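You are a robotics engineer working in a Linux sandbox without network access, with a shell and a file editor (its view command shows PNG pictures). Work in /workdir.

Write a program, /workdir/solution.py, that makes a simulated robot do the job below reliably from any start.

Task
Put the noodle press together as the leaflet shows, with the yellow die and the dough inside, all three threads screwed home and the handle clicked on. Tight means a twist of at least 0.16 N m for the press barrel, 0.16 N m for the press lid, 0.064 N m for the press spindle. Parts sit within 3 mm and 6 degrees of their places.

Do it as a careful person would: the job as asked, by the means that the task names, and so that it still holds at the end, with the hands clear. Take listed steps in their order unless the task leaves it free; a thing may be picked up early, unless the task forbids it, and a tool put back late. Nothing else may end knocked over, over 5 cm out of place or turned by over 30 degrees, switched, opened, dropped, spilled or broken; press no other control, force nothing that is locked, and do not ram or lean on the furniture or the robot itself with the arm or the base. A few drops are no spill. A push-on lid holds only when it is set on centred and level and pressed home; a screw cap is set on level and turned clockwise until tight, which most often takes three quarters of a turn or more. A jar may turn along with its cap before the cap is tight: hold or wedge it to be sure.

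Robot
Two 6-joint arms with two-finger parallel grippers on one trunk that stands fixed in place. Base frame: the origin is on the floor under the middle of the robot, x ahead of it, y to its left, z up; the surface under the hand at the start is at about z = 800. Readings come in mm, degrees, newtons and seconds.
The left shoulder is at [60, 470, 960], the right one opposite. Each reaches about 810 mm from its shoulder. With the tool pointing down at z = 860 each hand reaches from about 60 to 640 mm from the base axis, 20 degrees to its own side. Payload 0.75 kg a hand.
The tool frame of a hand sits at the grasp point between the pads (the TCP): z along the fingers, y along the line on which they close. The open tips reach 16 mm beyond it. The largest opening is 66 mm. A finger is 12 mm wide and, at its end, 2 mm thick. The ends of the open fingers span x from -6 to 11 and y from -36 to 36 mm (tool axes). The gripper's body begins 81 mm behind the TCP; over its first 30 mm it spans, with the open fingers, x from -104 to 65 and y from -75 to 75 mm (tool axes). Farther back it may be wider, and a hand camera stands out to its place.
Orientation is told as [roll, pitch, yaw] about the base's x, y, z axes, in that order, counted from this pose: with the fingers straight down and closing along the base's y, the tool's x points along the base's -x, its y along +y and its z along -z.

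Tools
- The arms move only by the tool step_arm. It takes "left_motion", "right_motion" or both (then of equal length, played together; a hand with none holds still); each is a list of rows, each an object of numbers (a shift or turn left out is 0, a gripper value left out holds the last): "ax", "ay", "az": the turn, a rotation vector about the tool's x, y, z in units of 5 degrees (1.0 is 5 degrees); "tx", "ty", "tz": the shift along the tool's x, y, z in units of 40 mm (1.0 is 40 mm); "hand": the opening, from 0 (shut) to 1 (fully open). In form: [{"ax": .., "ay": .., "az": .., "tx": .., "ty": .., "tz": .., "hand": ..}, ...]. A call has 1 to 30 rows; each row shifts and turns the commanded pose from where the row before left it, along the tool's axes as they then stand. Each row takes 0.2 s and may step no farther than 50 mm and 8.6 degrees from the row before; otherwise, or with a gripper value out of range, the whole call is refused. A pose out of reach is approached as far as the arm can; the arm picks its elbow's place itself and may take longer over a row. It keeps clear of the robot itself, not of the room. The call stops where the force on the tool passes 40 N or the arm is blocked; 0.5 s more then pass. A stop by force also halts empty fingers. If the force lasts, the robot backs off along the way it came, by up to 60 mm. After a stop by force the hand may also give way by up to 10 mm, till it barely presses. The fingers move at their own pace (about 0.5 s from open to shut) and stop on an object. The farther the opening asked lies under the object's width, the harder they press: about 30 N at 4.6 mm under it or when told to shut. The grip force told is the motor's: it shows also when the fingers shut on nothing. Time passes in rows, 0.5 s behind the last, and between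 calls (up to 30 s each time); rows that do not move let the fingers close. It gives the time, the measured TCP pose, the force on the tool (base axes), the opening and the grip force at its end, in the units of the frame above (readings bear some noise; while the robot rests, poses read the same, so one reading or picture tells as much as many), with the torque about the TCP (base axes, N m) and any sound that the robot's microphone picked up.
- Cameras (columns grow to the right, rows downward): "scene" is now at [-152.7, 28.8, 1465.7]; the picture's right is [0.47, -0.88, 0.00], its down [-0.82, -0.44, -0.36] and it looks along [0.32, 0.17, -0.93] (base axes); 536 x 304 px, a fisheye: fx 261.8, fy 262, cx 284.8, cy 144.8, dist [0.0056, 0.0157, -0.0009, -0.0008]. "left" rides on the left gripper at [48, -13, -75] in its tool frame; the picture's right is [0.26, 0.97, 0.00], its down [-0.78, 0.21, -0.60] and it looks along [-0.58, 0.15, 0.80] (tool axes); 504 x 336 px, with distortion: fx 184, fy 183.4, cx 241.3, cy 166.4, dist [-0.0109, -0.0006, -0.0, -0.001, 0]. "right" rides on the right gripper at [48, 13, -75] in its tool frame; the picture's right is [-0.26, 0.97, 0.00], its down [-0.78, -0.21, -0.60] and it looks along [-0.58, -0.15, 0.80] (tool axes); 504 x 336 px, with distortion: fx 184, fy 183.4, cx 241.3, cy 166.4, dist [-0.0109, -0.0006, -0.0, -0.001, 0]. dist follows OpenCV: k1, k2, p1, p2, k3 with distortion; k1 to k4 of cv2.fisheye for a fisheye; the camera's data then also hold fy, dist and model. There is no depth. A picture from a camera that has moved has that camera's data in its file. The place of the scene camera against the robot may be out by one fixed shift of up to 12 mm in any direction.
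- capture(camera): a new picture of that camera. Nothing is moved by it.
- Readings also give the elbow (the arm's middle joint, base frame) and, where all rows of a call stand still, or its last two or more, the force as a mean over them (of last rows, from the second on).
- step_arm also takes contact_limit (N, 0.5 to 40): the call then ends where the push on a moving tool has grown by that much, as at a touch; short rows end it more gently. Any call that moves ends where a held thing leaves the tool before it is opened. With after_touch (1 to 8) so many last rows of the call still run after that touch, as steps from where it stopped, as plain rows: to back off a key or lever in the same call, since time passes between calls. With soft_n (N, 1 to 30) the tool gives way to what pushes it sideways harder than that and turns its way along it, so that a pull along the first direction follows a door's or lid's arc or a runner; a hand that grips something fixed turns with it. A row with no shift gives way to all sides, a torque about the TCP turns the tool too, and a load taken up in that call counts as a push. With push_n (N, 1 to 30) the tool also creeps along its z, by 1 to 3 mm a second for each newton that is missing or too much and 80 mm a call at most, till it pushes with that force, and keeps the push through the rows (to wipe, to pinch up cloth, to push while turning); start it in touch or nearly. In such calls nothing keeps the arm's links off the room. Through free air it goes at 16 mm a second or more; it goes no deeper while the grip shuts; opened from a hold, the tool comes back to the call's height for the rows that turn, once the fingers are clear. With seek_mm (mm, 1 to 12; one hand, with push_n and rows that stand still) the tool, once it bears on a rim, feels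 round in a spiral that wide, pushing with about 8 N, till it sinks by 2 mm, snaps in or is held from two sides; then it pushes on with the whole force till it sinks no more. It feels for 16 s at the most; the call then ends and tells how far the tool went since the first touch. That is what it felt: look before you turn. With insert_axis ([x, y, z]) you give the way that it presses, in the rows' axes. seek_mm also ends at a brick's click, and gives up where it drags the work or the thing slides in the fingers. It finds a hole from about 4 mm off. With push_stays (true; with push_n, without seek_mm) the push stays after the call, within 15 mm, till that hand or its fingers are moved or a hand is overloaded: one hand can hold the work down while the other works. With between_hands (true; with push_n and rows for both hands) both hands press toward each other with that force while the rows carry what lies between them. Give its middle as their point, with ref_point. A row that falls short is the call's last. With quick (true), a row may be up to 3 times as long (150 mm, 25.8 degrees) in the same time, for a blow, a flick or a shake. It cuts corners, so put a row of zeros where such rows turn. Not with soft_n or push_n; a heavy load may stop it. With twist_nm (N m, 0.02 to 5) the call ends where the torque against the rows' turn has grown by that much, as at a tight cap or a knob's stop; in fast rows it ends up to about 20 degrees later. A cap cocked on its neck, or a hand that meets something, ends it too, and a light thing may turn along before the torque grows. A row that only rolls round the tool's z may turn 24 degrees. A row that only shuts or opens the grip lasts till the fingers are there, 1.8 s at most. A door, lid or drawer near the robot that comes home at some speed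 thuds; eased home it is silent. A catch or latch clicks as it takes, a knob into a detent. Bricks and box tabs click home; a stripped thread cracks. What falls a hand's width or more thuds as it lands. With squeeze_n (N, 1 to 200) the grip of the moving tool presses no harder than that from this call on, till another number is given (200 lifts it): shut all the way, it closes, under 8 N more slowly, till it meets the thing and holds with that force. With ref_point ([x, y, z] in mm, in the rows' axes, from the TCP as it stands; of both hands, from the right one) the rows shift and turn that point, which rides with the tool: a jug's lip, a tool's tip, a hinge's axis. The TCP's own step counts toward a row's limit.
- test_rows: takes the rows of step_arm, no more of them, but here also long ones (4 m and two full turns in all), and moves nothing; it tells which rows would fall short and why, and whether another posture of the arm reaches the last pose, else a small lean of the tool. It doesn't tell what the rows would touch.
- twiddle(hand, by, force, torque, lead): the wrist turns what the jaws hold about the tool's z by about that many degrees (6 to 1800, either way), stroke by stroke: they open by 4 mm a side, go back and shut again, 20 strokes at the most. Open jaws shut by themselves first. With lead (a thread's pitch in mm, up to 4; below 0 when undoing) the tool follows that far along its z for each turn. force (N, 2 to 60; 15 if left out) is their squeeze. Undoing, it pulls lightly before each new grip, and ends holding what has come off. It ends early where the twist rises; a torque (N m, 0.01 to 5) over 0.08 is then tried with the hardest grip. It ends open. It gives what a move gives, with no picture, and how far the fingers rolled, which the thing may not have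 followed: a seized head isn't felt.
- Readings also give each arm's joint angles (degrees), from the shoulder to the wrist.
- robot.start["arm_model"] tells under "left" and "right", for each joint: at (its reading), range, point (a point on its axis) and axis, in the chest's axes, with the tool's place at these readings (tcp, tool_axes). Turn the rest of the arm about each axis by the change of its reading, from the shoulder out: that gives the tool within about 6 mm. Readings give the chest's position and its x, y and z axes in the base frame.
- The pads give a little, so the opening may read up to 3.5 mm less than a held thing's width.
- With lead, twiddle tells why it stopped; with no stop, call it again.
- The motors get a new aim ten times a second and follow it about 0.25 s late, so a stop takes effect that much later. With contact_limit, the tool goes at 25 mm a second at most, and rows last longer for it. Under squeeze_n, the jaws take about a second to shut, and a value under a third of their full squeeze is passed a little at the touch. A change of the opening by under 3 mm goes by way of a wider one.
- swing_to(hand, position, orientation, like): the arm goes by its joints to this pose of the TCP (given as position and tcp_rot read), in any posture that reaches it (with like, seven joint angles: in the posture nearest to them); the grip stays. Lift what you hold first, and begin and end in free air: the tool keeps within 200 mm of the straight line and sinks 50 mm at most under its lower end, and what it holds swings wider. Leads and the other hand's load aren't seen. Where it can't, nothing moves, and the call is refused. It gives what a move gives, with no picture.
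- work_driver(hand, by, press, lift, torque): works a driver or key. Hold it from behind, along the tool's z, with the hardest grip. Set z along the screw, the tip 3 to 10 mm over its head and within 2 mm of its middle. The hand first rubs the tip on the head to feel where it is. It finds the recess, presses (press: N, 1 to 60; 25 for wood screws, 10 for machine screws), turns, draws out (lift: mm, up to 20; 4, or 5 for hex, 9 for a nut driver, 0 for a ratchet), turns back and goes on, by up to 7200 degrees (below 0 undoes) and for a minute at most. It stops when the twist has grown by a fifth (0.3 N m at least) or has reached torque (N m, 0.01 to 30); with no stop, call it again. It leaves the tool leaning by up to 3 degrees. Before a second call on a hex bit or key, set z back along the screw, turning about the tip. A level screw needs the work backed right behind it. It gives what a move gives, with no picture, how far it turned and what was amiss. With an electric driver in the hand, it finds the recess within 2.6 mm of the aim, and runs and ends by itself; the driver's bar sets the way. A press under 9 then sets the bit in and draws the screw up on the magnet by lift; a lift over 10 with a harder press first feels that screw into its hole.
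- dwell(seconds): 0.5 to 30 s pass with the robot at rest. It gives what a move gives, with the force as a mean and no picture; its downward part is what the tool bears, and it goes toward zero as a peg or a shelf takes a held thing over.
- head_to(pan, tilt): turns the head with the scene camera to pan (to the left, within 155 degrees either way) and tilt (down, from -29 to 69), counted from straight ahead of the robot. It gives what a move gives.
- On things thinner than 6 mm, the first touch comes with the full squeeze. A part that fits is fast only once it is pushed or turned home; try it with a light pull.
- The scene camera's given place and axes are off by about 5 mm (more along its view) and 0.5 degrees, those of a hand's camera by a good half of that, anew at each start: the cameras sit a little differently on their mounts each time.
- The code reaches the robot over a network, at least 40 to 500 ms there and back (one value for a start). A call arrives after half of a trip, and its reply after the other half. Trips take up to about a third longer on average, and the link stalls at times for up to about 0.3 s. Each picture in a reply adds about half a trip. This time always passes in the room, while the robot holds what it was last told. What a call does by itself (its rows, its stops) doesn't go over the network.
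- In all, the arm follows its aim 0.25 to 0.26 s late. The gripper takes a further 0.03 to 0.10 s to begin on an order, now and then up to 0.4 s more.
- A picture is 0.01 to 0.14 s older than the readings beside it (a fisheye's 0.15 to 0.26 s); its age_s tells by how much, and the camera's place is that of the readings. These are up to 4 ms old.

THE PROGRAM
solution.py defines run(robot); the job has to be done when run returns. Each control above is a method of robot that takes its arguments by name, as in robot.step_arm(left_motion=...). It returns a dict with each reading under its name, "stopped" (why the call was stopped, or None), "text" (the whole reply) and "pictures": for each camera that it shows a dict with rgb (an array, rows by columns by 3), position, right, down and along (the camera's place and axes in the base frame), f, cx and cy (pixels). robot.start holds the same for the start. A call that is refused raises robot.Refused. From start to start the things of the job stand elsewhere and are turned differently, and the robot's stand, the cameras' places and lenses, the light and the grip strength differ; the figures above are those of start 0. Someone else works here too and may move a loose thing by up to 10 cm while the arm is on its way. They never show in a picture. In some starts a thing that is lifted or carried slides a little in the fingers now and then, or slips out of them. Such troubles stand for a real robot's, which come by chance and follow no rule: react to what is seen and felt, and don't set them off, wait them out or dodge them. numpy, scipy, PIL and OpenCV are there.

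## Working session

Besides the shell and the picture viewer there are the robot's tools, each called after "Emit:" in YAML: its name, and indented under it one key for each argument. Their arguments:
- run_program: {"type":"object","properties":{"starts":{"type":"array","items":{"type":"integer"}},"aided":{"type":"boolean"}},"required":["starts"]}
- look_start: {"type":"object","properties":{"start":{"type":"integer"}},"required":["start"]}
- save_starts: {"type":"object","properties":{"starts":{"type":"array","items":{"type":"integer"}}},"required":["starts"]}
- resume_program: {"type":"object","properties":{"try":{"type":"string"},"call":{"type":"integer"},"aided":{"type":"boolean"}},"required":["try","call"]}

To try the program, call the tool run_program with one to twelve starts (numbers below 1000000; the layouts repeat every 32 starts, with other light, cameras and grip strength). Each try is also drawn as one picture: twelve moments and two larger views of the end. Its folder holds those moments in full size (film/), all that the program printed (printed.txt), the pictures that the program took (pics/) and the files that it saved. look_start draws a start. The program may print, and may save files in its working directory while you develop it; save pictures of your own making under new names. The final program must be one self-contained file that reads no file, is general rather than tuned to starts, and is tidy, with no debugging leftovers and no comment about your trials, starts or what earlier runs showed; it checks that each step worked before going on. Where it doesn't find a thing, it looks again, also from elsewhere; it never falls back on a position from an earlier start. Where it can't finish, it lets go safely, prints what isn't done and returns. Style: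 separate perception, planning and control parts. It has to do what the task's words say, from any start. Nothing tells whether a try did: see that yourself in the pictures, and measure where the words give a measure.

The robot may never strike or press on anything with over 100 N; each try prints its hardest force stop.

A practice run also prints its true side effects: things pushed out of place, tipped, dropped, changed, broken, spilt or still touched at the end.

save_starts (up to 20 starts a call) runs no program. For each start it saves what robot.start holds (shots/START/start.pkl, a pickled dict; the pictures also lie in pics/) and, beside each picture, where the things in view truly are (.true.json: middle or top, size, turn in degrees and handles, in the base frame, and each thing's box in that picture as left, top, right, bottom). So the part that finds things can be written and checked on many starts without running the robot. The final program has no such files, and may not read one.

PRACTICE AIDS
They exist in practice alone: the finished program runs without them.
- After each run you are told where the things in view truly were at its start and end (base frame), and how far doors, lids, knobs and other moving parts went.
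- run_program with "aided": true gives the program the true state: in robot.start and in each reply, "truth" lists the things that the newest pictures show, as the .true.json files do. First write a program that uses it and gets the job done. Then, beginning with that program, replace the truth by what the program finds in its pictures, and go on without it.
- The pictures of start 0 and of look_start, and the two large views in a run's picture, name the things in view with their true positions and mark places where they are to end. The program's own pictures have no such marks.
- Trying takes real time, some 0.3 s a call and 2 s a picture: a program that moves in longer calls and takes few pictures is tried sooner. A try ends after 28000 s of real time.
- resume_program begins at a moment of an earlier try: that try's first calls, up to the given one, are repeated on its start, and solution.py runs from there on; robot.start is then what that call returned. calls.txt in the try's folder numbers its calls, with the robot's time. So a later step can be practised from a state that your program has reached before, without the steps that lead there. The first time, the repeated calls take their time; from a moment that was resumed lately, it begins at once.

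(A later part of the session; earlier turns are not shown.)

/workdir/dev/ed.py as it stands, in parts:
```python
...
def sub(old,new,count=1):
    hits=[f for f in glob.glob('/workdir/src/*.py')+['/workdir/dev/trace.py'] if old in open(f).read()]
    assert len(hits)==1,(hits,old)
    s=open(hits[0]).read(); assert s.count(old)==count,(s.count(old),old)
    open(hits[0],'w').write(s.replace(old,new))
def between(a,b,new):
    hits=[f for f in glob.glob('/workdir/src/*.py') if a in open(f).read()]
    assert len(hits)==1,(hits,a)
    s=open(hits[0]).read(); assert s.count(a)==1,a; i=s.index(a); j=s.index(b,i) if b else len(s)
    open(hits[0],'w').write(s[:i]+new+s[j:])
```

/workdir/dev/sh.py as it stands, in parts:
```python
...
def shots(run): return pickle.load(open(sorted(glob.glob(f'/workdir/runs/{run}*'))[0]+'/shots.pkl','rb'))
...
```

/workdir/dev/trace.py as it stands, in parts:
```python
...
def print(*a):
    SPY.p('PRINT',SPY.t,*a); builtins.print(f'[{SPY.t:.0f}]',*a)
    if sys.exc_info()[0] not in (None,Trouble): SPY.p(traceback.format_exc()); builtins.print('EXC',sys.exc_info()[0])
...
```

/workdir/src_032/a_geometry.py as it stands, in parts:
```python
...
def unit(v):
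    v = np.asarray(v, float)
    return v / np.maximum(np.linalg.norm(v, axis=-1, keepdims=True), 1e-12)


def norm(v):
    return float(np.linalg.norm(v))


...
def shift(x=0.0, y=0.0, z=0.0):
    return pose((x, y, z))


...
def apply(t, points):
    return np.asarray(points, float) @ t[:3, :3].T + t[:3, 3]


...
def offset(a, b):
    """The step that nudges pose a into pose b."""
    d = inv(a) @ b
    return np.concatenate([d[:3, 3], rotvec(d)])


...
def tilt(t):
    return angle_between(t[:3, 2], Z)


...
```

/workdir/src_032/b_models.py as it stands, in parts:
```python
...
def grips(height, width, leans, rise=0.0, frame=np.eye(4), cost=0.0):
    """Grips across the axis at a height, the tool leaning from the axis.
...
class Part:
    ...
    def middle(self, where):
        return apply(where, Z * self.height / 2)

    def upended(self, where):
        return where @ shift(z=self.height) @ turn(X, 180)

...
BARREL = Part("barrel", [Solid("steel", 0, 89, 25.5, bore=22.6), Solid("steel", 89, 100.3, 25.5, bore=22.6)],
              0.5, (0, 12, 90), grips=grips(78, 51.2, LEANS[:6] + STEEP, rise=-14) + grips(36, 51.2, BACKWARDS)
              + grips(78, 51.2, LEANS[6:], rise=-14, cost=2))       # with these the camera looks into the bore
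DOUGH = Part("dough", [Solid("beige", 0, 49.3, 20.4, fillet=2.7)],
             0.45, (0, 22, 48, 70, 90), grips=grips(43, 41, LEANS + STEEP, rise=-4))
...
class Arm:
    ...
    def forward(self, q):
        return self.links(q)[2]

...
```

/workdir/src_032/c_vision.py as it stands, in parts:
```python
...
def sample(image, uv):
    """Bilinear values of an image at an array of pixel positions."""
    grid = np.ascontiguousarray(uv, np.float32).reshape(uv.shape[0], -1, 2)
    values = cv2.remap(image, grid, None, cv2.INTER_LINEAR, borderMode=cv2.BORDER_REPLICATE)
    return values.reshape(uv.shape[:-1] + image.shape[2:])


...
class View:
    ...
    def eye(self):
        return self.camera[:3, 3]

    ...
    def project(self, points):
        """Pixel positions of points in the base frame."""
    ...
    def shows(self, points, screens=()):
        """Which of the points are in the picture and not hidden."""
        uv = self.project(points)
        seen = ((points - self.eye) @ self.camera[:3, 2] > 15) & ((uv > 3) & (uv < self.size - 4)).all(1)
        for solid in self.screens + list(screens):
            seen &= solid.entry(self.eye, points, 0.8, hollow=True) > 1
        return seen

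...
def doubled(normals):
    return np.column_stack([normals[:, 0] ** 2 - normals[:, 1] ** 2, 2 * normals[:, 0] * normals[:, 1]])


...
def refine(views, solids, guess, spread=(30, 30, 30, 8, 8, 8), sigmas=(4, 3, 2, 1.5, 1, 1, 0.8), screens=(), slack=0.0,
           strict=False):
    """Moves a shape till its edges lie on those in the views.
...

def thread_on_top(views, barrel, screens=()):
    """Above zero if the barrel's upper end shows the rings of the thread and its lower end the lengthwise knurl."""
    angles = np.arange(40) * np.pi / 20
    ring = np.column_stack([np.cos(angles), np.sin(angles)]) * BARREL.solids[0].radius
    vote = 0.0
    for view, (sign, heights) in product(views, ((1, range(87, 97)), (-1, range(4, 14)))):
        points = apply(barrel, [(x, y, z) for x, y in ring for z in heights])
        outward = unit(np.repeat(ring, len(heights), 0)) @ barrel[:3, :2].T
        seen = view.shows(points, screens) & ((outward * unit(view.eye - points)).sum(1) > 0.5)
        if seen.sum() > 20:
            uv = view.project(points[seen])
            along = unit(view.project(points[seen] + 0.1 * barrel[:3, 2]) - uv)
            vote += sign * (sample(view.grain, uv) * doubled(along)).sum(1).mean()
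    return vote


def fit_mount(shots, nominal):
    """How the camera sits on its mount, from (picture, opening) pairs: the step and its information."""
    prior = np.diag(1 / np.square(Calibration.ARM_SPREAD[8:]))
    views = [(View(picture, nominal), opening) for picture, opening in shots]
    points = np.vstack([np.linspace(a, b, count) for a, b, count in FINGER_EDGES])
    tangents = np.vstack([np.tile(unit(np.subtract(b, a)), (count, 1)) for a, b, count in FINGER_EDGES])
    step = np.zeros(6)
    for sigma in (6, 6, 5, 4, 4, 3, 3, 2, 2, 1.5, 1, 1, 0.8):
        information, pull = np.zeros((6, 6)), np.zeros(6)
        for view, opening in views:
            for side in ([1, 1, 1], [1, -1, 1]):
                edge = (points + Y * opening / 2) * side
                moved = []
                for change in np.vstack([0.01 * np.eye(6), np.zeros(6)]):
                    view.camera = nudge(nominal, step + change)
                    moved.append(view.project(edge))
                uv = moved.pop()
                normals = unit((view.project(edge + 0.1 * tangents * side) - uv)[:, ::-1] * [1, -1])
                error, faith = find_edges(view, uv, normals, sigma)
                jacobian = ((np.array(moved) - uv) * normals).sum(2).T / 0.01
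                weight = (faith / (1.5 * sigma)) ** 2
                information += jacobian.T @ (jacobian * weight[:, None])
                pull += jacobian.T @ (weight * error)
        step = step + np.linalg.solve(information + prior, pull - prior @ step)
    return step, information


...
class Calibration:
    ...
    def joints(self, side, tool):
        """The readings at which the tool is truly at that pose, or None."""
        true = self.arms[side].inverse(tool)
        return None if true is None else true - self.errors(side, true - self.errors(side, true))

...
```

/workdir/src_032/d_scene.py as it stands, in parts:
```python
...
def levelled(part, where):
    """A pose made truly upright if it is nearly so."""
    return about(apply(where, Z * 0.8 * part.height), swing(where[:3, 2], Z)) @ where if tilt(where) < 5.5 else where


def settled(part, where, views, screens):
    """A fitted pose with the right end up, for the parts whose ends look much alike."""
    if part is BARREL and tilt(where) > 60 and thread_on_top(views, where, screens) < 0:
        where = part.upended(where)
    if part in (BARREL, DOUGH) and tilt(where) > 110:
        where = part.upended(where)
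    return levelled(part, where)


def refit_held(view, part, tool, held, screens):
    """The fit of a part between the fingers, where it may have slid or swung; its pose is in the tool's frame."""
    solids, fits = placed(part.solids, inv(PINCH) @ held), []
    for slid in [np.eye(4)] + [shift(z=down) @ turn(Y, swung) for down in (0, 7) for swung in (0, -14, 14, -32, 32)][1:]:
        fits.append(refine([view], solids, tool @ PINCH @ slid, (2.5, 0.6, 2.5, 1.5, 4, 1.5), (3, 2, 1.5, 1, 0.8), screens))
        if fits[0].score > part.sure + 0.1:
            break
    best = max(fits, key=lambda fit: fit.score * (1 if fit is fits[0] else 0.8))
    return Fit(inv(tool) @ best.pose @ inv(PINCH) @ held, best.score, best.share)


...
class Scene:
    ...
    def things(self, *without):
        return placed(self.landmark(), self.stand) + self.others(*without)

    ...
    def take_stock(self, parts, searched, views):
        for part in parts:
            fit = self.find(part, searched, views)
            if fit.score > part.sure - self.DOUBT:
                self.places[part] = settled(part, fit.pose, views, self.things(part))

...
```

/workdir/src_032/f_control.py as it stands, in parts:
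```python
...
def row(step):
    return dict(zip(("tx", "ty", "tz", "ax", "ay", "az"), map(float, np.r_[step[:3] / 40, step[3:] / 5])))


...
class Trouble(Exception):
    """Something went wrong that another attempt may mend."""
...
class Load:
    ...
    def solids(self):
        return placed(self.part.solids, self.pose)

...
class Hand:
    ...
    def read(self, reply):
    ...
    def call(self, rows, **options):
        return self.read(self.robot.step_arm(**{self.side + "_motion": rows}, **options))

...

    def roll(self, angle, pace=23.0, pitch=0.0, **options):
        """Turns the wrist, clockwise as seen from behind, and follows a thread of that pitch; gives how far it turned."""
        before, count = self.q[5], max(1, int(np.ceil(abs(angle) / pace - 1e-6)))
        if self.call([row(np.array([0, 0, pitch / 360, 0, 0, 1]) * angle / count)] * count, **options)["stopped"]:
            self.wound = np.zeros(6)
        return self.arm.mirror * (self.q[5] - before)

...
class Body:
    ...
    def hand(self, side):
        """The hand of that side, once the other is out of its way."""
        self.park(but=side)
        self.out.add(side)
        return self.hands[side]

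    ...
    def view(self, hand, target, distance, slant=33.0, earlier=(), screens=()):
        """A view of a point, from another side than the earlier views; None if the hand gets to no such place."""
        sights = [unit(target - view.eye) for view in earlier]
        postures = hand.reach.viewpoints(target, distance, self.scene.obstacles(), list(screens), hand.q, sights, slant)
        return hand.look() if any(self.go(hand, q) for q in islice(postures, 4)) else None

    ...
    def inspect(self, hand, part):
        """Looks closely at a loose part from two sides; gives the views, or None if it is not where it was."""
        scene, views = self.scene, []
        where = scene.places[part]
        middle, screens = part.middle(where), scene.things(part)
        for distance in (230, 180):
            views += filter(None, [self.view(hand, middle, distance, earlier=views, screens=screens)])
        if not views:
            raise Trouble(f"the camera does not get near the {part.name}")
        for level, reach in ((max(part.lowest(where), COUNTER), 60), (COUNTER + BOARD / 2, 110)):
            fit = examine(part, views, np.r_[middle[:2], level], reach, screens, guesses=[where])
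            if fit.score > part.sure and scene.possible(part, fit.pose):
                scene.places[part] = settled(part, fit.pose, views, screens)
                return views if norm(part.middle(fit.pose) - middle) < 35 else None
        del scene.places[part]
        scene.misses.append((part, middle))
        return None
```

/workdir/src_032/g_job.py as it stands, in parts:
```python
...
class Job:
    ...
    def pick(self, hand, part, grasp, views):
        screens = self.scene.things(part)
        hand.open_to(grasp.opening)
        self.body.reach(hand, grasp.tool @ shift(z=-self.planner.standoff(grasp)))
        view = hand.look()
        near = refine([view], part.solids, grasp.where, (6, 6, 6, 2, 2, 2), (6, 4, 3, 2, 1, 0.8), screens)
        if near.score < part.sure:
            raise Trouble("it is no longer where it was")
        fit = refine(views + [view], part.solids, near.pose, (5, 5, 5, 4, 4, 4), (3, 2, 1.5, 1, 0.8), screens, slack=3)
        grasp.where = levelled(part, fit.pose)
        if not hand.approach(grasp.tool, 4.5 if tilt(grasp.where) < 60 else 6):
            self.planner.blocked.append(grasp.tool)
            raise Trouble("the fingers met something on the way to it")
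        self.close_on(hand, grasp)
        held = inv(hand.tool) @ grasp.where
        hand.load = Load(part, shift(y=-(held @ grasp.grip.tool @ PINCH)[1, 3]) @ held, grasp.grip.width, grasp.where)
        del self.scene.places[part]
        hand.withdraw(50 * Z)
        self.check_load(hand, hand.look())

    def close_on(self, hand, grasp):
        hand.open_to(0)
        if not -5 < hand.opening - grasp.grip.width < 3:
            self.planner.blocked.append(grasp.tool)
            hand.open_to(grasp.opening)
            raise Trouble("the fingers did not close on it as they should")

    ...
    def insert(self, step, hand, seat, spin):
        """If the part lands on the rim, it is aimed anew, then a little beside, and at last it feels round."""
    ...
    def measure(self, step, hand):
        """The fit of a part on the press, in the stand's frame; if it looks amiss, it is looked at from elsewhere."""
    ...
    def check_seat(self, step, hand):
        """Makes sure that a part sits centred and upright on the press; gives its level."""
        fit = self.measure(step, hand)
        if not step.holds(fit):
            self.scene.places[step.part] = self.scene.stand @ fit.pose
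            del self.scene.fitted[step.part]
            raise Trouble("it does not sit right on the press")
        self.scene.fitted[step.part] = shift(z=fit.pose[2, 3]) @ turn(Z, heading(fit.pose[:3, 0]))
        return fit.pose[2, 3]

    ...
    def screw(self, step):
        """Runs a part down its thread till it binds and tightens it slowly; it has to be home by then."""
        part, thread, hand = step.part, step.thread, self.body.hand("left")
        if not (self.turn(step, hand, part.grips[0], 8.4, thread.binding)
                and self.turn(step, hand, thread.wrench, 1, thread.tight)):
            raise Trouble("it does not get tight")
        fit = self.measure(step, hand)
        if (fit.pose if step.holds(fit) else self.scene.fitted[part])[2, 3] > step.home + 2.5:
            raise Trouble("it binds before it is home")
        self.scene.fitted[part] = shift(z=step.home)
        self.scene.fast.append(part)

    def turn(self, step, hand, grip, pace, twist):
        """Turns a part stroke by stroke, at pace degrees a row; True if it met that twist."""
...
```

```bash
cd /workdir; cat src/e_planning.py
```

```text
# ======================================================================================
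# Planning
# ======================================================================================

PLENTY = 40.0       # clearances beyond this are not told apart
STROKE = 252.0      # how far the wrist turns in one go
STANDOFF = 45.0     # from how far back a part is approached


@lru_cache(maxsize=None)
def gripper_skin(opening):
    """Points on the gripper in the tool's frame, densest at the fingertips."""
    blades = fingers(opening)
    tips = np.vstack([blade.skin(4) for blade in blades[::2]])
    return np.vstack([tips[tips[:, 2] > -8]] + [blade.skin(13) for blade in blades] + [part.skin(26) for part in PALM])


def clearance(points, solids):
    """For each point, how far it is from the solids."""
    gaps = np.full(len(points), 2 * PLENTY)
    low, high = points.min(0), points.max(0)
    for solid in solids:
        middle, radius = solid.ball
        if norm(middle - np.clip(middle, low, high)) < radius + 2 * PLENTY:
            near = ((points - middle) ** 2).sum(1) < (radius + 2 * PLENTY) ** 2
            gaps[near] = np.minimum(gaps[near], solid.distance(points[near]))
    return gaps


def aimed(bearing, lean, spin=0.0):
    """The orientation of a tool that points down, leans towards a bearing and is rolled about itself."""
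    return turn(Z, bearing) @ turn(Y, -lean) @ DOWN @ turn(Z, spin)


def cheapest(options, surcharge):
    """Of (cost, option) pairs, the best once a surcharge is added that is slow to work out."""
    best = (np.inf, None)
    for cost, option in sorted(options, key=lambda pair: pair[0]):
        if cost >= best[0]:
            break
        best = min(best, (cost + surcharge(option), option), key=lambda pair: pair[0])
    return best


class Reach:
    """Tells where one arm can go, and by which way."""
    FOREARM = 32.0
    LEVERS = np.array([7, 9, 7, 5.4, 5.4, 5.4])     # mm at the tool for each degree of a joint
    FIELD = np.array([1.25, 0.87])      # half the picture's width and height, over the focal length
    SIGHT = unit([-0.31, 0, 0.95])      # in the tool's frame: the camera looks this way over the fingertips

    def __init__(self, side, calibration):
        self.side, self.calibration, self.arm = side, calibration, calibration.arms[side]

    def joints(self, tool):
        q = self.calibration.joints(self.side, tool)
        return q if q is not None and self.arm.room(q) > 2 else None

    def strain(self, q):
        """How poorly the arm is placed for fine work: stretched, near a joint's end or with a straight wrist."""
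        return (2.0 * ramp(q[2] - self.arm.crank, 50, 12) ** 2 + 1.5 * ramp(self.arm.room(q), 12, 0) ** 2
                + 2.0 * ramp(abs(q[4]), 28, 5) ** 2 + (q[3] / 90) ** 2 + 0.2 * (q[5] / 180) ** 2)

    def effort(self, *tools):
        """The greatest strain on a short way through those poses."""
        postures = []
        for tool in tools:
            postures.append(self.joints(tool))
            if postures[-1] is None or np.abs(postures[-1] - postures[0]).max() > 45:
                return np.inf
        return max(self.strain(q) for q in postures)

    def gap(self, q, opening, obstacles, load=None):
        """The clearance of the forearm, the gripper and its load (points in the tool's frame)."""
        elbow, wrist, tool = self.arm.links(q + self.calibration.errors(self.side, q))
        skin = gripper_skin(2 * round(opening / 2))
        points = apply(tool, skin if load is None else np.vstack([skin, load]))
        return min(clearance(points, obstacles + TRUNK).min(), PLENTY,
                   clearance(np.linspace(elbow, wrist, 8), obstacles).min() - self.FOREARM)

    def crowding(self, tool, opening, things, floor):
        """The cost of working that near to the things and the floor; farther from the tips, more room is needed."""
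        skin, q = gripper_skin(2 * round(opening / 2)), self.joints(tool)
        if q is None:
            return np.inf
        points = apply(tool, skin)
        needed = 1.5 + 0.09 * np.linalg.norm(skin[:, ::2] - PINCH[:3:2, 3], axis=1)
        aside, above = clearance(points, things + TRUNK), points[:, 2] - floor(points)
        elbow, wrist, _ = self.arm.links(q + self.calibration.errors(self.side, q))
        forearm = np.linspace(elbow, wrist, 8)
        arm = min(clearance(forearm, things + TRUNK).min(), forearm[:, 2].min() - COUNTER - 28) - self.FOREARM - 12
        share = (np.minimum(aside, above) / needed).min()
        if share < 0.3 or arm < 0:
            return np.inf
        aside, above = min((aside - needed).min(), arm), above - needed
        return (1.5 * ramp(aside, 14, 0) ** 2 + 0.6 * ramp(above[skin[:, 2] < -20].min(), 20, 0) + ramp(above.min(), 3, 0)
                + (share < 1) * (3 + 8 * (1 - share)))

    def sight(self, tool, points, screens):
        """The share of the points that the hand's camera has in its picture, not hidden by the screens."""
        camera = tool @ self.calibration.mounts[self.side]
        own = apply(inv(camera), points)
        seen = (np.abs(own[:, :2]) < own[:, 2:] * self.FIELD).all(1)
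        return np.mean(seen & (np.min([solid.entry(camera[:3, 3], points) for solid in screens], 0) > 1))

    def between(self, start, goal, pace, eased=False):
        """Joint readings from start (left out) to goal, no joint moving the tool by much more than pace in each.

        An eased way begins and ends gently: the shoulder is slower off the mark than the elbow, which makes the hand dip.
        """
        travel = norm(self.arm.forward(goal)[:3, 3] - self.arm.forward(start)[:3, 3])
        count = int(np.ceil(max((np.abs(goal - start) * self.LEVERS).max() / pace, travel / pace, 1))) + 2 * eased
        speeds = np.minimum(np.arange(1, count + 1) / 4, np.arange(count, 0, -1) / 2).clip(0, 1) if eased else np.ones(count)
        return list(start + np.outer(np.cumsum(speeds) / speeds.sum(), goal - start))

    def raised(self, q, height, drawn):
        """Readings with the tool lifted to a height and drawn in at least that far; it tilts if the wrist comes to its end."""
        tool = self.calibration.tool(self.side, q)
        inward = unit((self.arm.shoulder - tool[:3, 3]) * [1, 1, 0])
        for further in (0, 15, 30, 60, 100, 150):
            lifted = self.calibration.joints(self.side, pose(inward * (drawn + further) + Z * max(height - tool[2, 3], 0)) @ tool)
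            if lifted is not None and np.abs(lifted - q)[3:].max() < 90:
                lifted[3:] = lifted.clip(self.arm.low + 3, self.arm.high - 3)[3:]
                if self.arm.room(lifted) > 2:
                    return lifted
        return None

    def route(self, start, goal, opening, obstacles, load=None, margin=25.0):
        """Corner postures of the lowest way to the goal that keeps the margin, else of the clearest; or None."""
        ends = [self.calibration.tool(self.side, q)[:3, 3] for q in (start, goal)]
        end_gaps = [self.gap(q, opening, obstacles, load) for q in (start, goal)]

        def spare(corners, beat):
            least = np.inf
            for a, b in zip([start] + corners, corners):
                for q in self.between(a, b, 25):
                    place = self.calibration.tool(self.side, q)[:3, 3]
                    wanted = min([margin] + [gap - 3 + 0.15 * norm(place - end) for gap, end in zip(end_gaps, ends)])
                    least = min(least, self.gap(q, opening, obstacles, load) - wanted)
                    if least < beat:
                        return least
            return least

        top = max(end[2] for end in ends)
        options = [[goal]]
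        for drawn, height in product((0, 90), top + np.array([0, 40, 90, 150, 230, 320])):
            up, down = self.raised(start, height, drawn), self.raised(goal, height, drawn)
            lift, sink = (self.raised(q, min(height, end[2] + 90), 0) for q, end in zip((start, goal), ends))
            options.append([lift, up, down, sink, goal] if drawn else [up, down, goal])
        best, most = None, -0.6 * margin
        for corners in options:
            corners = [q for q in corners if q is not None]
            if (least := spare(corners, most)) > most:
                best, most = corners, least
                if most >= 0:
                    break
        return best

    def viewpoints(self, target, distance, obstacles, screens, start, earlier=(), slant=33.0):
        """Postures from which the camera sees the target, the best first; earlier lines of sight are shunned."""
        bearing = heading(target - self.arm.shoulder)
        around = target + 12 * np.array([X, -X, Y, -Y])
        options = []
        for swung, lean, spin in product((0, -30, 30, -60, 60), (-15, 0, 15, 30, 45, 60), (0, -50, 50, -100, 100, -150, 150)):
            tool = aimed(bearing + swung, lean, spin)
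            sight = tool[:3, :3] @ self.SIGHT
            eye = target - sight * distance
            tool[:3, 3] = eye - tool[:3, :3] @ self.calibration.mounts[self.side][:3, 3]
            q = self.joints(tool)
            if q is not None:
                alike = sum(4 * ramp(angle_between(sight, other), 50, 0) ** 2 for other in earlier)
                hidden = np.mean(np.min([solid.entry(eye, around) for solid in screens] + [np.ones(4)], 0) < 0.9)
                cost = ((angle_between(sight, -Z) - slant) / 18) ** 2 + np.abs(q - start).max() / 150
                options.append((cost + alike + 12 * hidden + 0.5 * self.strain(q), q))
        for _, q in sorted(options, key=lambda option: option[0]):
            if self.gap(q, MAX_OPENING, obstacles) > 22:
                yield q


@dataclass
class Grasp:
    """A planned pick: the part's pose is turned about its axis so that the grip applies as it stands."""
    side: str
    where: np.ndarray
    grip: Grip

    @property
    def tool(self):
        return self.where @ self.grip.tool

    @property
    def opening(self):
        return min(MAX_OPENING, self.grip.width + 18)


@lru_cache(maxsize=None)
def fits_round(part, grip):
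    """Whether the fingers can get to a grip and close on it without meeting the part elsewhere."""
    widths = (grip.width + 2, (grip.width + min(MAX_OPENING, grip.width + 18)) / 2, min(MAX_OPENING, grip.width + 18))
    ways = [(0, width) for width in widths] + [(back, widths[-1]) for back in (8, 16, 28)]
    return all(clearance(apply(grip.tool @ shift(z=-back), gripper_skin(2 * round(width / 2))), part.solids).min() > 0.3
               for back, width in ways)


class Planner:
    """Chooses grasps, the way a part is set on or put down, and the place for the press."""
    TURNS = [turn(Z, angle) for angle in range(0, 360, 15)]

    def __init__(self, scene, reaches):
        self.scene, self.reaches = scene, reaches
        self.blocked = []       # tool poses that the hand did not get to
        self.relayed = []       # parts that were put down, and where
        self.stuck = set()      # parts that the fingers did not get at

    def grasp(self, part, further):
        """The best grasp on a loose part and its cost; further(side, grip) is the cost of what follows."""
        where, things = self.scene.places[part], self.scene.things(part)
        if part is not HANDLE:
            where = where @ turn(Z, heading(where[2]))
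        ends = [where] + [part.upended(where)] * (part is DOUGH)
        spins = self.TURNS[::12] if part is HANDLE else self.TURNS
        further = lru_cache(maxsize=None)(further)
        options = []
        for side, end, spin, grip in product(self.reaches, ends, spins, part.grips):
            grasp = Grasp(side, end @ spin, grip)
            tool = grasp.tool
            askew = abs(tool[2, 1])
            if tool[2, 2] > -0.3 or askew > 0.72 or not fits_round(part, grip):
                continue
            effort = self.reaches[side].effort(tool, tool @ shift(z=-STANDOFF), shift(z=20) @ tool)
            shunned = sum(3 for other in self.blocked
                          if norm(other[:3, 3] - tool[:3, 3]) < 25 and abs(other[:3, 1] @ tool[:3, 1]) > 0.85)
            options.append((grip.cost + 0.6 * effort + 3 * askew + 4 * ramp(askew, 0.4, 0.7) + shunned, grasp))

        def surcharge(grasp):
            cost = 0.0
            for back, wider, excused in ((0, 0, 0), (20, 0, 3), (STANDOFF, 12, 3)):
                if np.isfinite(cost):
                    cost = max(cost, self.reaches[grasp.side].crowding(
                        grasp.tool @ shift(z=-back), min(grasp.opening + wider, MAX_OPENING), things,
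                        lambda points: self.scene.ground.floor(points, part, where)) - excused)
            return cost + further(grasp.side, grasp.grip) if np.isfinite(cost) else cost

        return cheapest(options, surcharge)

    def standoff(self, grasp):
        """How far back along the tool's axis an approach begins: well clear of the things, if the arm reaches that far."""
        tools = {back: grasp.tool @ shift(z=-back) for back in (8, 20, 28, 35, STANDOFF, 60, 75)}
        backs = [back for back, tool in tools.items() if self.reaches[grasp.side].joints(tool) is not None]
        skin, things = gripper_skin(2 * round(grasp.opening / 2)), self.scene.things()
        return max(backs, key=lambda back: (back >= STANDOFF, min(clearance(apply(tools[back], skin), things).min(), 22)), default=0)

    def placing(self, side, part, tool, width, goals, above, drawback=lambda where: 0.0):
        """The cost and the best of the goal poses, turned about the vertical, for a part held by that tool pose."""
        reach, things = self.reaches[side], self.scene.things(part)

        def surcharge(where):
            if part is HANDLE and clearance(apply(where, part.skin[::4]), things + TRUNK).min() < 12 and where[2, 3] < COUNTER + 50:
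                return np.inf
            return drawback(where) + reach.crowding(where @ tool, min(width + 8, MAX_OPENING), things,
                                                    lambda points: COUNTER + BOARD * (self.scene.ground.room(points, 1000) < 4))

        @lru_cache(maxsize=None)
        def best_turn(index):
            turned = [about(part.middle(goals[index][1]), spin) @ goals[index][1] for spin in self.TURNS]
            return cheapest([(reach.effort(shift(z=above) @ where @ tool, where @ tool, where @ tool @ shift(z=-20)), where)
                             for where in turned], surcharge)

        cost, index = cheapest([(cost, index) for index, (cost, _) in enumerate(goals)], lambda index: best_turn(index)[0])
        return cost, None if index is None else best_turn(index)[1]

    def sight(self, side, tool, opening, carried):
        """How much of the stand a hand's camera sees past its fingers and the solids that it carries."""
        stand = self.scene.stand
        tower = [solid for part, where in self.scene.fitted.items() for solid in placed(part.solids, stand @ where)]
        return self.reaches[side].sight(tool, apply(stand, PLATE_RIM), placed(fingers(opening) + carried, tool) + tower)

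    def outlooks(self, side, tool, opening, load):
        """Poses at or near a tool's pose from which the camera sees much of the stand, the best first."""
        reach, options = self.reaches[side], []
        for way in [0 * Z] + [np.r_[far * bearing, up] for far, up, bearing in product((70, 140), (20, 70), COMPASS)]:
            sight = self.sight(side, pose(way) @ tool, opening, load.solids if load else [])
            options.append((3 * ramp(sight, 0.45, 0) + norm(way) / 200, way))
        for _, way in sorted(options, key=lambda option: option[0]):
            q = reach.joints(pose(way) @ tool)
            if q is not None and (not way.any() or reach.gap(q, opening, self.scene.obstacles(), load and load.skin) > 20):
                yield pose(way) @ tool

    def setting_on(self, side, step, tool, width):
        """The cost and the pose for setting a held part on: the camera should see the stand, and the handle lie along it."""
        stand, carried = self.scene.stand, placed(step.part.solids, inv(tool))
        level = step.rim - 4 if step.part is PISTON else max(step.rest, step.rim - 22)

        def drawback(where):
            sight = self.sight(side, shift(z=step.hover - level) @ where @ tool, width, carried)
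            if sight < 0.1 and (where @ tool @ self.reaches[side].calibration.mounts[side])[2, 2] > -0.2:
                return np.inf
            across = step.part is HANDLE and abs(where[:3, 0] @ stand[:3, 1]) > 0.1
            return 3 * ramp(sight, 0.5, 0.2) + 4 * ramp(sight, 0.2, 0.1) + 3 * across + 0.7 * (side == "right")

        return self.placing(side, step.part, tool, width, [(0, stand @ shift(z=level))], step.hover - level, drawback)

    def lowest_level(self, step, where, tool, width):
        """How deep a part can be brought before the fingers, about to open, come near the press."""
        points = apply(inv(self.scene.stand) @ where @ tool, gripper_skin(2 * round(min(width + 5, MAX_OPENING) / 2)))
        level = step.rim - 4
        while level > step.rest and clearance(points + Z * (level - 1 + COUNTER - where[2, 3]), self.scene.landmark()).min() > 1.5:
            level -= 1
        return max(level, step.rest)

    def direct(self, step):
        """The best grasp with which a part can be set on at once, and its cost."""
        return self.grasp(step.part, lambda side, grip: self.setting_on(side, step, grip.tool, grip.width)[0])

    def rests(self, part):
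        """Level spots from which the left hand can take a part well, with their costs."""
        ground, things, reach = self.scene.ground, self.scene.things(part), self.reaches["left"]
        radius = max(18, *(solid.radius for solid in part.solids))
        spots = ground.level_spots(radius + 4)
        spots = spots[np.linalg.norm((spots - reach.arm.shoulder)[:, :2], axis=1) < 720]
        free = np.min([clearance(spots + Z * height, things) for height in (5, 35, 66)], 0) - radius
        options = []
        for spot, gap in zip(spots[free > 15], free[free > 15]):
            level, bearing = part.grips[0].tool[2, 3], heading(spot - reach.arm.shoulder)
            tools = {lean: pose(spot + Z * level, aimed(bearing, lean)) for lean in (0, 20, 40)}
            cost = min(0.6 * reach.effort(tool, tool @ shift(z=-STANDOFF)) + lean / 20 for lean, tool in tools.items())
            cost += ramp(gap, 55, 15) + ramp(spot[0] - ground.edge, 110, 35) + norm(spot - self.scene.stand[:3, 3]) / 500
            options.append((cost + sum(4 for other, used in self.relayed if other is part and norm(used - spot) < 45), spot))
        chosen = []
        for cost, spot in sorted(options, key=lambda option: option[0]):
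            if np.isfinite(cost) and all(norm(spot - other) > 45 for _, other in chosen):
                chosen.append((cost, spot))
        return chosen

    def onward(self, step):
        """What it costs at best to take a part from where it is put down and set it on, and a function for what a pose adds."""
        part, things = step.part, self.scene.things(step.part)
        ways = [(grip.cost + self.setting_on(side, step, grip.tool, grip.width)[0], (reach, grip))
                for (side, reach), grip in product(self.reaches.items(), part.grips[:5])]
        least = min(12, *(cost for cost, _ in ways))

        def fetching(reach, grip, seats):
            tools = [seat @ grip.tool for seat in seats]
            return cheapest([(0.6 * reach.effort(tool, tool @ shift(z=-STANDOFF)), tool) for tool in tools],
                            lambda tool: reach.crowding(tool, min(grip.width + 18, MAX_OPENING), things, lambda points: COUNTER))[0]

        @lru_cache(maxsize=None)
        def taking(x, y, bearing):
            seats = [shift(x, y, COUNTER) @ turn(Z, bearing) @ spin for spin in self.TURNS[::12 if part is HANDLE else 2]]
            return cheapest(ways, lambda way: fetching(*way, seats))[0]

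        def more(where):
            bearing = 15 * round(heading(where[:3, 0]) / 15) % 180 * (part is HANDLE)
            return min(6, taking(*np.round(part.middle(where)[:2]), bearing) - least) if tilt(where) < 60 else 6

        return least, more

    def putting_down(self, side, part, tool, width, rests, drawback):
        """The cost and the pose for putting a held part down: upright if it can be, else tipped or on its side."""
        across = unit(tool[:3, 1] * [1, 1, 0])
        spans = [norm(spot - self.reaches[side].arm.shoulder) for _, spot in rests]
        rests = sorted([(cost + 2 * ramp(span, 600, 760), spot) for (cost, spot), span in zip(rests, spans) if span < 760],
                       key=lambda rest: rest[0])
        tipping = np.degrees(np.arctan2(np.hypot(*part.skin[part.skin[:, 2] < 1, :2].T).max(), part.height / 2))
        goals = []
        for angle in (0, 15, -15, 30, -30, 45, -45, 90, -90, 135, -135, 180):
            posture = turn(across, angle) @ shift(z=-part.height / 2)
            posture = shift(z=-part.lowest(posture)) @ posture
            cost = abs(angle) / 12 if abs(angle) < tipping - 8 else 0 if abs(angle) == 90 else 9
            if -0.3 > (posture @ tool)[2, 2]:
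                goals += [(cost + more, pose(spot) @ posture) for more, spot in rests[:14 if angle == 0 else 4]]
        return self.placing(side, part, tool, width, goals, 30, drawback)

    def relay(self, step):
        """The best grasp for bringing a part to a better place, and the cost of the whole way."""
        part, rests, (least, more) = step.part, self.rests(step.part), self.onward(step)
        cost, grasp = self.grasp(part, lambda side, grip: self.putting_down(side, part, grip.tool, grip.width, rests, more)[0])
        return cost + least, grasp

    def fetching(self, step):
        """The cost, the grasp to take a part with, and whether it is set on with that grasp or put down first."""
        cost, grasp = self.direct(step)
        if cost > 3.5:
            roundabout, detour = self.relay(step)
            if roundabout + 1 < cost:
                return roundabout + 1, detour, False
        return cost, grasp, True

    def resting_place(self, side, load):
        """Where to put a held part down; failing a better place, where it was picked up."""
        step = next(step for step in STEPS if step.part is load.part)
        _, where = self.putting_down(side, load.part, inv(load.pose), load.width, self.rests(load.part), self.onward(step)[1])
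        return load.origin if where is None else where

    def turning(self, part, plain):
        """The grasp for turning a part on the press from above, with the wrist wound back, or None.

        A slight lean spares a stretched arm.
        """
        reach = self.reaches["left"]
        seat = self.scene.stand @ shift(z=self.scene.fitted[part][2, 3])
        upright = pose(plain.tool[2, 3] * Z, plain.tool)
        sideways = np.cross(unit((seat[:3, 3] - reach.arm.shoulder) * [1, 1, 0]), Z) @ seat[:3, :3]
        options = []
        for lean, spin in product(range(0, 14, 2), self.TURNS):
            leaning = about(apply(upright, PINCH[2, 3] * Z), rot(sideways * lean))
            grasp = Grasp("left", seat, Grip(leaning @ spin @ upright, plain.width, 0))
            q = reach.joints(grasp.tool)
            if q is not None and abs(reach.arm.mirror * q[5] + STROKE / 2) < 9:
                options.append((0.25 * lean + max(lean - 6, 0), grasp))
        return cheapest(options, lambda grasp: reach.effort(grasp.tool, shift(z=8) @ grasp.tool))[1]

    def pressing(self, top):
        """The cost, and the hand and its pose, for pressing on a spot with the shut fingertips."""
        options = []
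        for (side, reach), lean, spin in product(self.reaches.items(), (0, 10, 20, 30, 40), (0, 90, -90)):
            tool = pose(top[:3, 3], aimed(heading(top[:3, 3] - reach.arm.shoulder), lean, spin)) @ shift(-3, 0, -17)
            options.append((reach.effort(tool, shift(z=35) @ tool) + lean / 30 + 0.5 * (side == "right"), (side, tool)))
        return min(options, key=lambda option: option[0])

    def site_cost(self, places):
        """How poorly the arms can work on a press that stands at those places."""
        spans = {}
        for side, step, lean in (("left", STEPS[-2], 0), ("right", STEPS[-1], 50)):
            arm, tool = self.reaches[side].arm, step.part.grips[0].tool
            ahead = np.linalg.norm(places[..., :2] - arm.shoulder[:2], axis=-1) - arm.hand * np.sin(np.radians(lean))
            up = COUNTER + step.rim + tool[2, 3] + arm.hand * np.cos(np.radians(lean)) - arm.shoulder[2]
            spans[side] = np.hypot(ahead, up) - arm.upper - arm.fore
        return (2.5 * ramp(spans["left"], -50, -5) ** 2 + 4 * ramp(spans["left"], -3, 12) + 10 * ramp(spans["left"], -5, 100)
                + 1.5 * ramp(spans["right"], -45, -5) ** 2 + 4 * ramp(places[..., 0], 290, 240))

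    def hemming(self, part, ways):
        """How much more the stand, slid by each of the ways, would hinder taking a loose part up."""
        points = apply(self.scene.places[part], part.skin[::4]) - np.vstack([0 * Z, ways])[:, None]
        points = np.abs(apply(inv(self.scene.stand), points)[..., :2])
        beside, under = (np.linalg.norm((points - half).clip(0), axis=2).min(1) for half in ((85, 72), (50, 40)))
        costs = 1.5 * ramp(beside, 45, 15) + 2.5 * ramp(beside, 15, 0) + 15 * ramp(under, 15, 0)
        return 2 * (costs[1:] - costs[0]) if part in self.stuck else (costs[1:] - costs[0]).clip(0)

    def dragging(self, handhold, sides, gain):
        """A grasp on the press and a free way to slide it that is worth that gain, or None.

        The fingers should close along the way: a round thing that is pulled across them slips out.
        """
        stand, ground, others = self.scene.stand, self.scene.ground, self.scene.others(*self.scene.fitted)
        ways = np.array(tiles((-180, 100), (-100, 220), 5, 0))
        costs = self.site_cost(stand[:3, 3] + ways) - self.site_cost(stand[:3, 3]) + np.linalg.norm(ways, axis=1) / 200
        costs += sum(self.hemming(part, ways) for part in PARTS if part in self.scene.places)
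        ways, costs = ways[costs < -gain], costs[costs < -gain]
        feet = STAND.skin[STAND.skin[:, 2] < 1]
        overhang = 22.0 * (np.abs(feet[:, 1]) > 40)
        feet, skin = apply(stand, feet), apply(stand, STAND.skin[::2])
        shares = np.linspace(0, 1, 9)
        rooms = ground.room(feet + shares[:, None, None, None] * ways[:, None], overhang).min(2)
        free = (rooms >= np.minimum(rooms[0], 6)).all(0)
        costs += ramp(ground.room(feet + ways[:, None]).min(1), 8, -16)

        def crowding(grasp, way, things):
            return 0.3 * self.reaches[grasp.side].crowding(pose(way) @ grasp.tool, grasp.opening, things, lambda points: COUNTER)

        holds = []
        for side, spin, grip in product(sides if free.any() else (), self.TURNS, HANDHOLDS[handhold]):
            grasp = Grasp(side, stand @ spin, grip)
            effort = self.reaches[side].effort(grasp.tool, grasp.tool @ shift(z=-STANDOFF))
            if np.isfinite(effort):
                holds.append((0.3 * (grip.cost + effort) + crowding(grasp, 0 * Z, self.scene.things()), grasp))

        @lru_cache(maxsize=None)
        def best_grasp(index):
            way = ways[index]
            gaps = [clearance(skin + share * way, others).min() for share in shares]
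            if min(gaps) < min(gaps[0], 8):
                return np.inf, None
            return cheapest([(cost + 2 * (1 - (unit(way) @ grasp.tool[:3, 1]) ** 2), grasp) for cost, grasp in holds],
                            lambda grasp: crowding(grasp, 1.2 * way, others))

        cost, index = cheapest(list(zip(costs[free], np.flatnonzero(free))), lambda index: best_grasp(index)[0])
        return (best_grasp(index)[1], ways[index]) if cost < 1 - gain else None
```

```bash
cd /workdir; grep -n "settled\|thread_on_top" src/*.py dev/trace.py; python3 - <<'E'
import sys; sys.path.insert(0,'/workdir/dev')
from ed import *
between('def thread_on_top(','def fit_mount(','''def thread_on_top(view, barrel, screens):
    """Above zero if the barrel's upper end shows the rings of the thread and its lower end the lengthwise knurl."""
    fits = [refine([view], BARREL.solids, end @ shift(z=along), (5, 5, 5, 3, 3, 3), (4, 3, 2, 1, 0.8), screens)
            for end, along in product((barrel, BARREL.upended(barrel)), (0, -8, 8))]
    where = max(fits, key=lambda fit: fit.score).pose
    angles = np.arange(40) * np.pi / 20
    ring = np.column_stack([np.cos(angles), np.sin(angles)]) * BARREL.solids[0].radius
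    vote = 0.0
    for sign, heights in ((1, range(87, 97)), (-1, range(4, 14))):
        points = apply(where, [(x, y, z) for x, y in ring for z in heights])
        outward = unit(np.repeat(ring, len(heights), 0)) @ where[:3, :2].T
        seen = view.shows(points, screens) & ((outward * unit(view.eye - points)).sum(1) > 0.5)
        if seen.sum() > 20:
            uv = view.project(points[seen])
            along = unit(view.project(points[seen] + 0.1 * where[:3, 2]) - uv)
            vote += sign * (sample(view.grain, uv) * doubled(along)).sum(1).mean()
    broadside = norm(np.cross(where[:3, 2], unit(BARREL.middle(where) - view.eye))) ** 2
    return vote * broadside * np.sign(where[:3, 2] @ barrel[:3, 2])


''')
between('def settled(','def refit_held(','''def settled(part, where):
    """A fitted pose made level, and upright for the parts whose ends look much alike."""
    return levelled(part, part.upended(where) if part in (BARREL, DOUGH) and tilt(where) > 110 else where)


''')
sub('settled(part, fit.pose, views, self.things(part))','settled(part, fit.pose)')
sub('''                scene.places[part] = settled(part, fit.pose, views, screens)
                return''','''                scene.places[part] = settled(part, fit.pose)
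                if part is BARREL and self.mistaken_end(hand, views, where):
                    scene.places[part] = part.upended(scene.places[part])
                return''')
s=open('/workdir/src/f_control.py').read()
s=s.rstrip('\n')+'''

    def mistaken_end(self, hand, views, before):
        """Whether the barrel's thread is at its other end. Lying, it is looked at till that is plain; standing, it is as before."""
        barrel, screens = self.scene.places[BARREL], self.scene.things(BARREL)
        if tilt(barrel) < 60:
            return tilt(before) > 120
        vote, above = sum(thread_on_top(view, barrel, screens) for view in views), []
        for distance in (170, 200, 150):
            if abs(vote) < 0.9 and (view := self.view(hand, BARREL.middle(barrel), distance, 10, above, screens)):
                above.append(view)
                vote += thread_on_top(view, barrel, screens)
        return vote < 0
'''
open('/workdir/src/f_control.py','w').write(s)
sub('''    def roll(self, angle''','''    def bear_down(self, depth):
        """Takes the strain out of the joints and leans on what the hand holds, with that much of the arm's spring."""
        q = self.calibration.joints(self.side, shift(z=-depth) @ self.tool)
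        if q is not None:
            self.call([row(offset(self.arm.forward(self.q + self.SAG + self.band * self.wound), self.arm.forward(q + self.SAG)))])
            self.wound = np.clip((q - self.q) / self.band, -1, 1)

    def roll(self, angle''')
sub('''            self.close_on(hand, grasp)
            turned =''','''            self.close_on(hand, grasp)
            hand.bear_down(2)
            turned =''')
between('''        part, thread, hand = step.part, step.thread, self.body.hand("left")''','''        fit = self.measure(step, hand)
        if (fit.pose''','''        part, thread, hand = step.part, step.thread, self.body.hand("left")
        sunk = self.scene.fitted[part][2, 3] < step.home + 3
        bound = self.turn(step, hand, part.grips[0], 8.4, thread.binding)
        if part is BARREL and sunk and not bound:       # only its wrong end slips over the thread
            self.scene.places[part] = part.upended(self.scene.stand @ self.scene.fitted.pop(part))
            raise Trouble("it is upside down")
        if not (bound and self.turn(step, hand, thread.wrench, 1, thread.tight)):
            raise Trouble("it does not get tight")
''')
E
sed -n '/def screw/,/def turn/p' src/g_job.py; grep -n "thread_on\|settled" dev/trace.py; python3 dev/build.py
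grep -v '^  #' runs/032_start68/log.txt | cut -c1-200 | grep -n -i "spindle\|drag\|PRINT\|^> " | head -50
```

```text
src/c_vision.py:338:def thread_on_top(views, barrel, screens=()):
src/d_scene.py:24:def settled(part, where, views, screens):
src/d_scene.py:26:    if part is BARREL and tilt(where) > 60 and thread_on_top(views, where, screens) < 0:
src/d_scene.py:172:                self.places[part] = settled(part, fit.pose, views, self.things(part))
src/f_control.py:396:                scene.places[part] = settled(part, fit.pose, views, screens)
    def screw(self, step):
        """Runs a part down its thread till it binds and tightens it slowly; it has to be home by then."""
        part, thread, hand = step.part, step.thread, self.body.hand("left")
        sunk = self.scene.fitted[part][2, 3] < step.home + 3
        bound = self.turn(step, hand, part.grips[0], 8.4, thread.binding)
        if part is BARREL and sunk and not bound:       # only its wrong end slips over the thread
            self.scene.places[part] = part.upended(self.scene.stand @ self.scene.fitted.pop(part))
            raise Trouble("it is upside down")
        if not (bound and self.turn(step, hand, thread.wrench, 1, thread.tight)):
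            raise Trouble("it does not get tight")
        fit = self.measure(step, hand)
        if (fit.pose if step.holds(fit) else self.scene.fitted[part])[2, 3] > step.home + 2.5:
            raise Trouble("it binds before it is home")
        self.scene.fitted[part] = shift(z=step.home)
        self.scene.fast.append(part)

    def turn(self, step, hand, grip, pace, twist):
2615 lines
24:find spindle s0.60 [323.6  21.6 847. ] t0 T[326  24 846] t0 y-40 z0 cpu3.7
26:> carry_out die t=102.8 cpu=58
27:dragging now 9.25 by [-17.5  52.5   0. ] 2.21 left w43.4 lean0 tool-tilt0 hd0 across0.06 cpu0.9
31:dragging now 2.02 stay 
39:dragging now 2.02 stay 
40:> set_on die t=193.1 cpu=67
54:> release 
57:> carry_out barrel t=211.3 cpu=70
64:> set_on barrel t=248.8 cpu=75
78:> release 
81:> screw barrel t=268.4 cpu=78
95:> carry_out dough t=374.9 cpu=82
96:dragging now 2.02 by [-52.5   7.5   0. ] 0.23 left w51.2 lean0 tool-tilt0 hd0 across0.09 cpu0.9
110:> set_on dough t=441.9 cpu=91
121:> release 
124:> carry_out piston t=457.6 cpu=94
134:> set_on piston t=494.2 cpu=99
145:> release 
148:> carry_out lid t=516.6 cpu=102
155:> set_on lid t=562.7 cpu=112
169:> release 
172:> screw lid t=583.1 cpu=114
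179:PRINT 619.5 lid: it is not between the fingers
180:> recover 
181:> carry_out lid t=623.6 cpu=116
188:PRINT 633.5 lid: it does not sit right on the press
189:> recover 
190:> carry_out lid t=637.4 cpu=118
229:PRINT 1102.1 lid: it does not get into the hand as it should
230:> recover 
231:> carry_out lid t=1108.9 cpu=245
273:PRINT 1642.0 lid: it does not get into the hand as it should
274:> recover 
275:> carry_out lid t=1649.0 cpu=392
```

```bash
cd /workdir; python3 - <<'E'
import sys; sys.path.insert(0,'/workdir/dev')
from sh import *
S=shots('032_start68'); last=None
for i,s in enumerate(S):
    for t in s.get('truth') or []:
        if 'spindle' in t['name']:
            k=(tuple(np.round(np.array(t['centre'])/2)),t['tilt'])
            if k!=last: print(i,s['cam'],t['centre'],t['tilt'],s.get('stand',np.eye(4))[:2,3].round()); last=k
E
sed -n '/> carry_out dough/,/> set_on dough/p' runs/032_start68/log.txt | cut -c1-200 | head -50
```

```text
0 right [326.0, 24.0, 846.0] 0 [0. 0.]
79 left [319.0, -18.0, 811.0] 83 [358. 129.]
> carry_out dough t=374.9 cpu=82
dragging now 2.02 by [-52.5   7.5   0. ] 0.23 left w51.2 lean0 tool-tilt0 hd0 across0.09 cpu0.9
  #187 377.5 step {'left_mo': 1} [414.4, 121.5, 997.5] [0.3, -2.6, 61.5] F [-2.9, 2.1, -1.5] T [-0.06, -0.1, 0.0] o 66.0 0.1  
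route 3 
  #188 384.7 step {'left_mo': 30} [449.5, 180.7, 1034.4] [1.2, 2.0, -93.6] F [4.8, -4.6, 2.0] T [0.11, 0.08, 0.0] o 66.0 0.0  
  #189 386.3 step {'left_mo': 5} [449.0, 181.4, 974.3] [1.1, 2.1, -94.2] F [4.5, -2.8, 1.0] T [0.02, 0.1, -0.01] o 66.0 0.0  
  #190 capture left 49
find_press s0.79 sh0.80 d[ 1.   0.2 -1.   0.1 -0.2 -0. ] at[412.2 119.8] y-93.0 T[414 123 841] t0 y-93 z0 
route 3 
  #191 390.3 step {'left_mo': 13} [415.7, 119.7, 965.9] [1.3, 1.8, -93.7] F [1.4, -0.9, 1.8] T [0.12, 0.07, -0.01] o 66.0 0.1  
  #192 capture left 50
find_press s0.76 sh0.75 d[-1.   0.1 -0.1 -0.  -0.  -0.4] at[412.3 119.1] y-93.1 T[414 123 841] t0 y-93 z0 
  #193 391.9 step {'left_mo': 2} [415.4, 121.1, 956.6] [1.5, 1.9, -94.6] F [4.3, -4.5, -0.3] T [0.09, 0.07, -0.02] o 66.0 0.1  
  #194 392.9 step {'left_mo': 2} [414.9, 120.9, 933.6] [1.3, 1.8, -94.7] F [-0.1, -0.7, 0.6] T [0.09, 0.05, -0.01] o 66.0 0.0  
  #195 394.8 step {'left_mo': 6, 'contact': 6} [414.3, 120.7, 918.8] [1.3, 1.8, -94.7] F [1.2, 0.1, 1.3] T [0.08, 0.08, 0.0] o 66.0 0.0  
  #196 396.0 step {'left_mo': 3, 'contact': 6} [413.8, 121.1, 911.7] [1.2, 1.9, -94.7] F [1.0, -0.2, 1.5] T [0.1, 0.06, 0.0] o 66.0 0.0  
  #197 397.1 step {'left_mo': 2, 'contact': 6} [414.3, 120.5, 907.8] [1.2, 1.9, -94.6] F [-0.3, 0.1, 0.7] T [0.05, 0.08, -0.03] o 66.0 0.1  
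approach True [ 0.  -0.1  0.7  0.1  0.  -0.2] 
  #198 398.6 step {'left_mo': 1} [415.0, 120.5, 908.0] [1.4, 1.9, -94.7] F [1.2, 0.0, 4.4] T [0.0, 0.41, -0.08] o 50.8 33.3  
  #199 400.9 step {'left_mo': 8} [376.5, 134.8, 908.0] [2.4, 1.5, -93.5] F [13.1, -7.4, -4.1] T [0.06, 0.4, -0.01] o 50.5 31.7  
  #200 402.2 step {'left_mo': 3} [371.3, 135.2, 907.9] [2.7, 2.0, -92.9] F [14.1, -3.7, -3.9] T [-0.12, 0.22, -0.09] o 50.5 32.5  
  #201 403.4 step {'left_mo': 3} [361.3, 130.0, 907.7] [2.6, 2.5, -92.7] F [11.1, -0.4, -2.4] T [0.01, 0.18, -0.02] o 50.5 31.9  
  #202 405.1 step {'left_mo': 5} [361.5, 130.1, 907.3] [1.7, 2.0, -93.7] F [-3.2, 4.2, -1.1] T [-0.01, -0.5, 0.2] o 50.5 32.4  
  #203 406.3 step {'left_mo': 1} [361.0, 129.6, 907.2] [1.4, 1.8, -95.1] F [-1.5, 1.2, 0.2] T [-0.04, -0.04, 0.02] o 66.0 0.0  
  #204 407.8 step {'left_mo': 4} [360.0, 129.9, 954.9] [1.5, 1.8, -94.9] F [0.4, -0.3, -2.0] T [-0.1, -0.06, 0.0] o 66.0 0.1  
  #205 capture left 51
find_press s0.77 sh0.76 d[ 0.1  0.4  0.1 -0.  -0.2  3.6] at[358.4 129.4] y-93.3 T[360 133 841] t0 y-89 z0 
route 3 cpu0.6
  #206 416.6 step {'left_mo': 30} [386.5, 357.4, 1084.2] [1.9, -15.0, -23.0] F [3.2, -0.3, 1.2] T [0.0, 0.09, 0.0] o 66.0 0.0  
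  #207 418.5 step {'left_mo': 6} [367.3, 362.7, 968.7] [1.7, -14.9, -23.9] F [2.6, -0.6, 0.4] T [0.03, 0.1, -0.01] o 66.0 0.0  
  #208 capture left 52
  #209 423.8 step {'left_mo': 17} [451.8, 343.3, 919.6] [-8.8, -10.5, -113.0] F [-3.0, 0.9, 0.0] T [0.01, -0.12, -0.03] o 66.0 0.0  
  #210 capture left 53
examine dough r60 s0.82 [417.4 331.3 834. ] t1 T[419 335 835] t0 y96 z10 cpu1.6
direct 0.04 left w41 lean0 tool-tilt0 hd-130 cpu1.3
  #211 428.0 step {'left_mo': 1} [452.1, 343.3, 919.3] [-8.9, -10.5, -113.0] F [-3.4, 0.9, -0.4] T [0.0, -0.13, 0.06] o 58.9 0.1  
  #212 432.5 step {'left_mo': 18} [419.2, 334.7, 909.1] [1.9, -0.3, -16.6] F [3.7, -2.3, -1.3] T [0.01, 0.06, 0.01] o 58.9 0.1  
  #213 capture left 54
refine pick n1 s0.78 sh1.00 d[ 1.6  1.3 -0.7 -0.1 -0.5 -0. ] 
refine pick n3 s0.81 sh1.00 d[-0.1  0.2  0.2  0.5  0.1  0. ] 
  #214 433.9 step {'left_mo': 2} [421.0, 334.1, 897.0] [2.0, 0.3, -16.4] F [-0.2, 0.2, 1.2] T [0.01, 0.06, 0.02] o 58.9 0.0  
  #215 434.8 step {'left_mo': 1} [420.9, 334.3, 887.6] [2.3, 0.4, -16.6] F [0.1, -0.4, 1.9] T [0.03, 0.11, 0.0] o 58.9 0.0  
  #216 436.7 step {'left_mo': 6, 'contact': 6} [421.7, 333.8, 870.6] [2.1, 0.2, -17.0] F [1.9, 0.0, 1.2] T [0.06, 0.12, -0.03] o 58.9 0.0  
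  #217 437.7 step {'left_mo': 2, 'contact': 6} [419.9, 334.1, 865.5] [2.1, 0.0, -16.8] F [0.6, -0.4, 1.0] T [0.05, 0.08, -0.02] o 58.9 0.0  
  #218 438.8 step {'left_mo': 2, 'contact': 6} [421.2, 333.8, 863.4] [1.8, -0.2, -16.9] F [-3.1, 0.1, 0.5] T [0.07, 0.08, 0.0] o 58.9 0.1  
approach True [-0.6 -0.2 -1.3  0.2 -0.4  0.1] 
  #219 440.2 step {'left_mo': 1} [423.1, 333.6, 862.5] [1.8, -0.2, -16.5] F [-2.0, -0.7, 0.2] T [0.01, 0.13, 0.04] o 39.7 32.9  
  #220 441.9 step {'left_mo': 5} [421.6, 334.6, 911.6] [1.8, 0.2, -16.6] F [0.1, 0.6, -3.0] T [-0.01, -0.09, -0.03] o 39.7 33.1  
  #221 capture left 55
refit_held dough s0.77 sh0.90 d[ 1.   0.   1.1  0.3 -0.9  0.1] [416.8 332.3 884. ] t0 T[417 335 884] t0 y96 z59 
```

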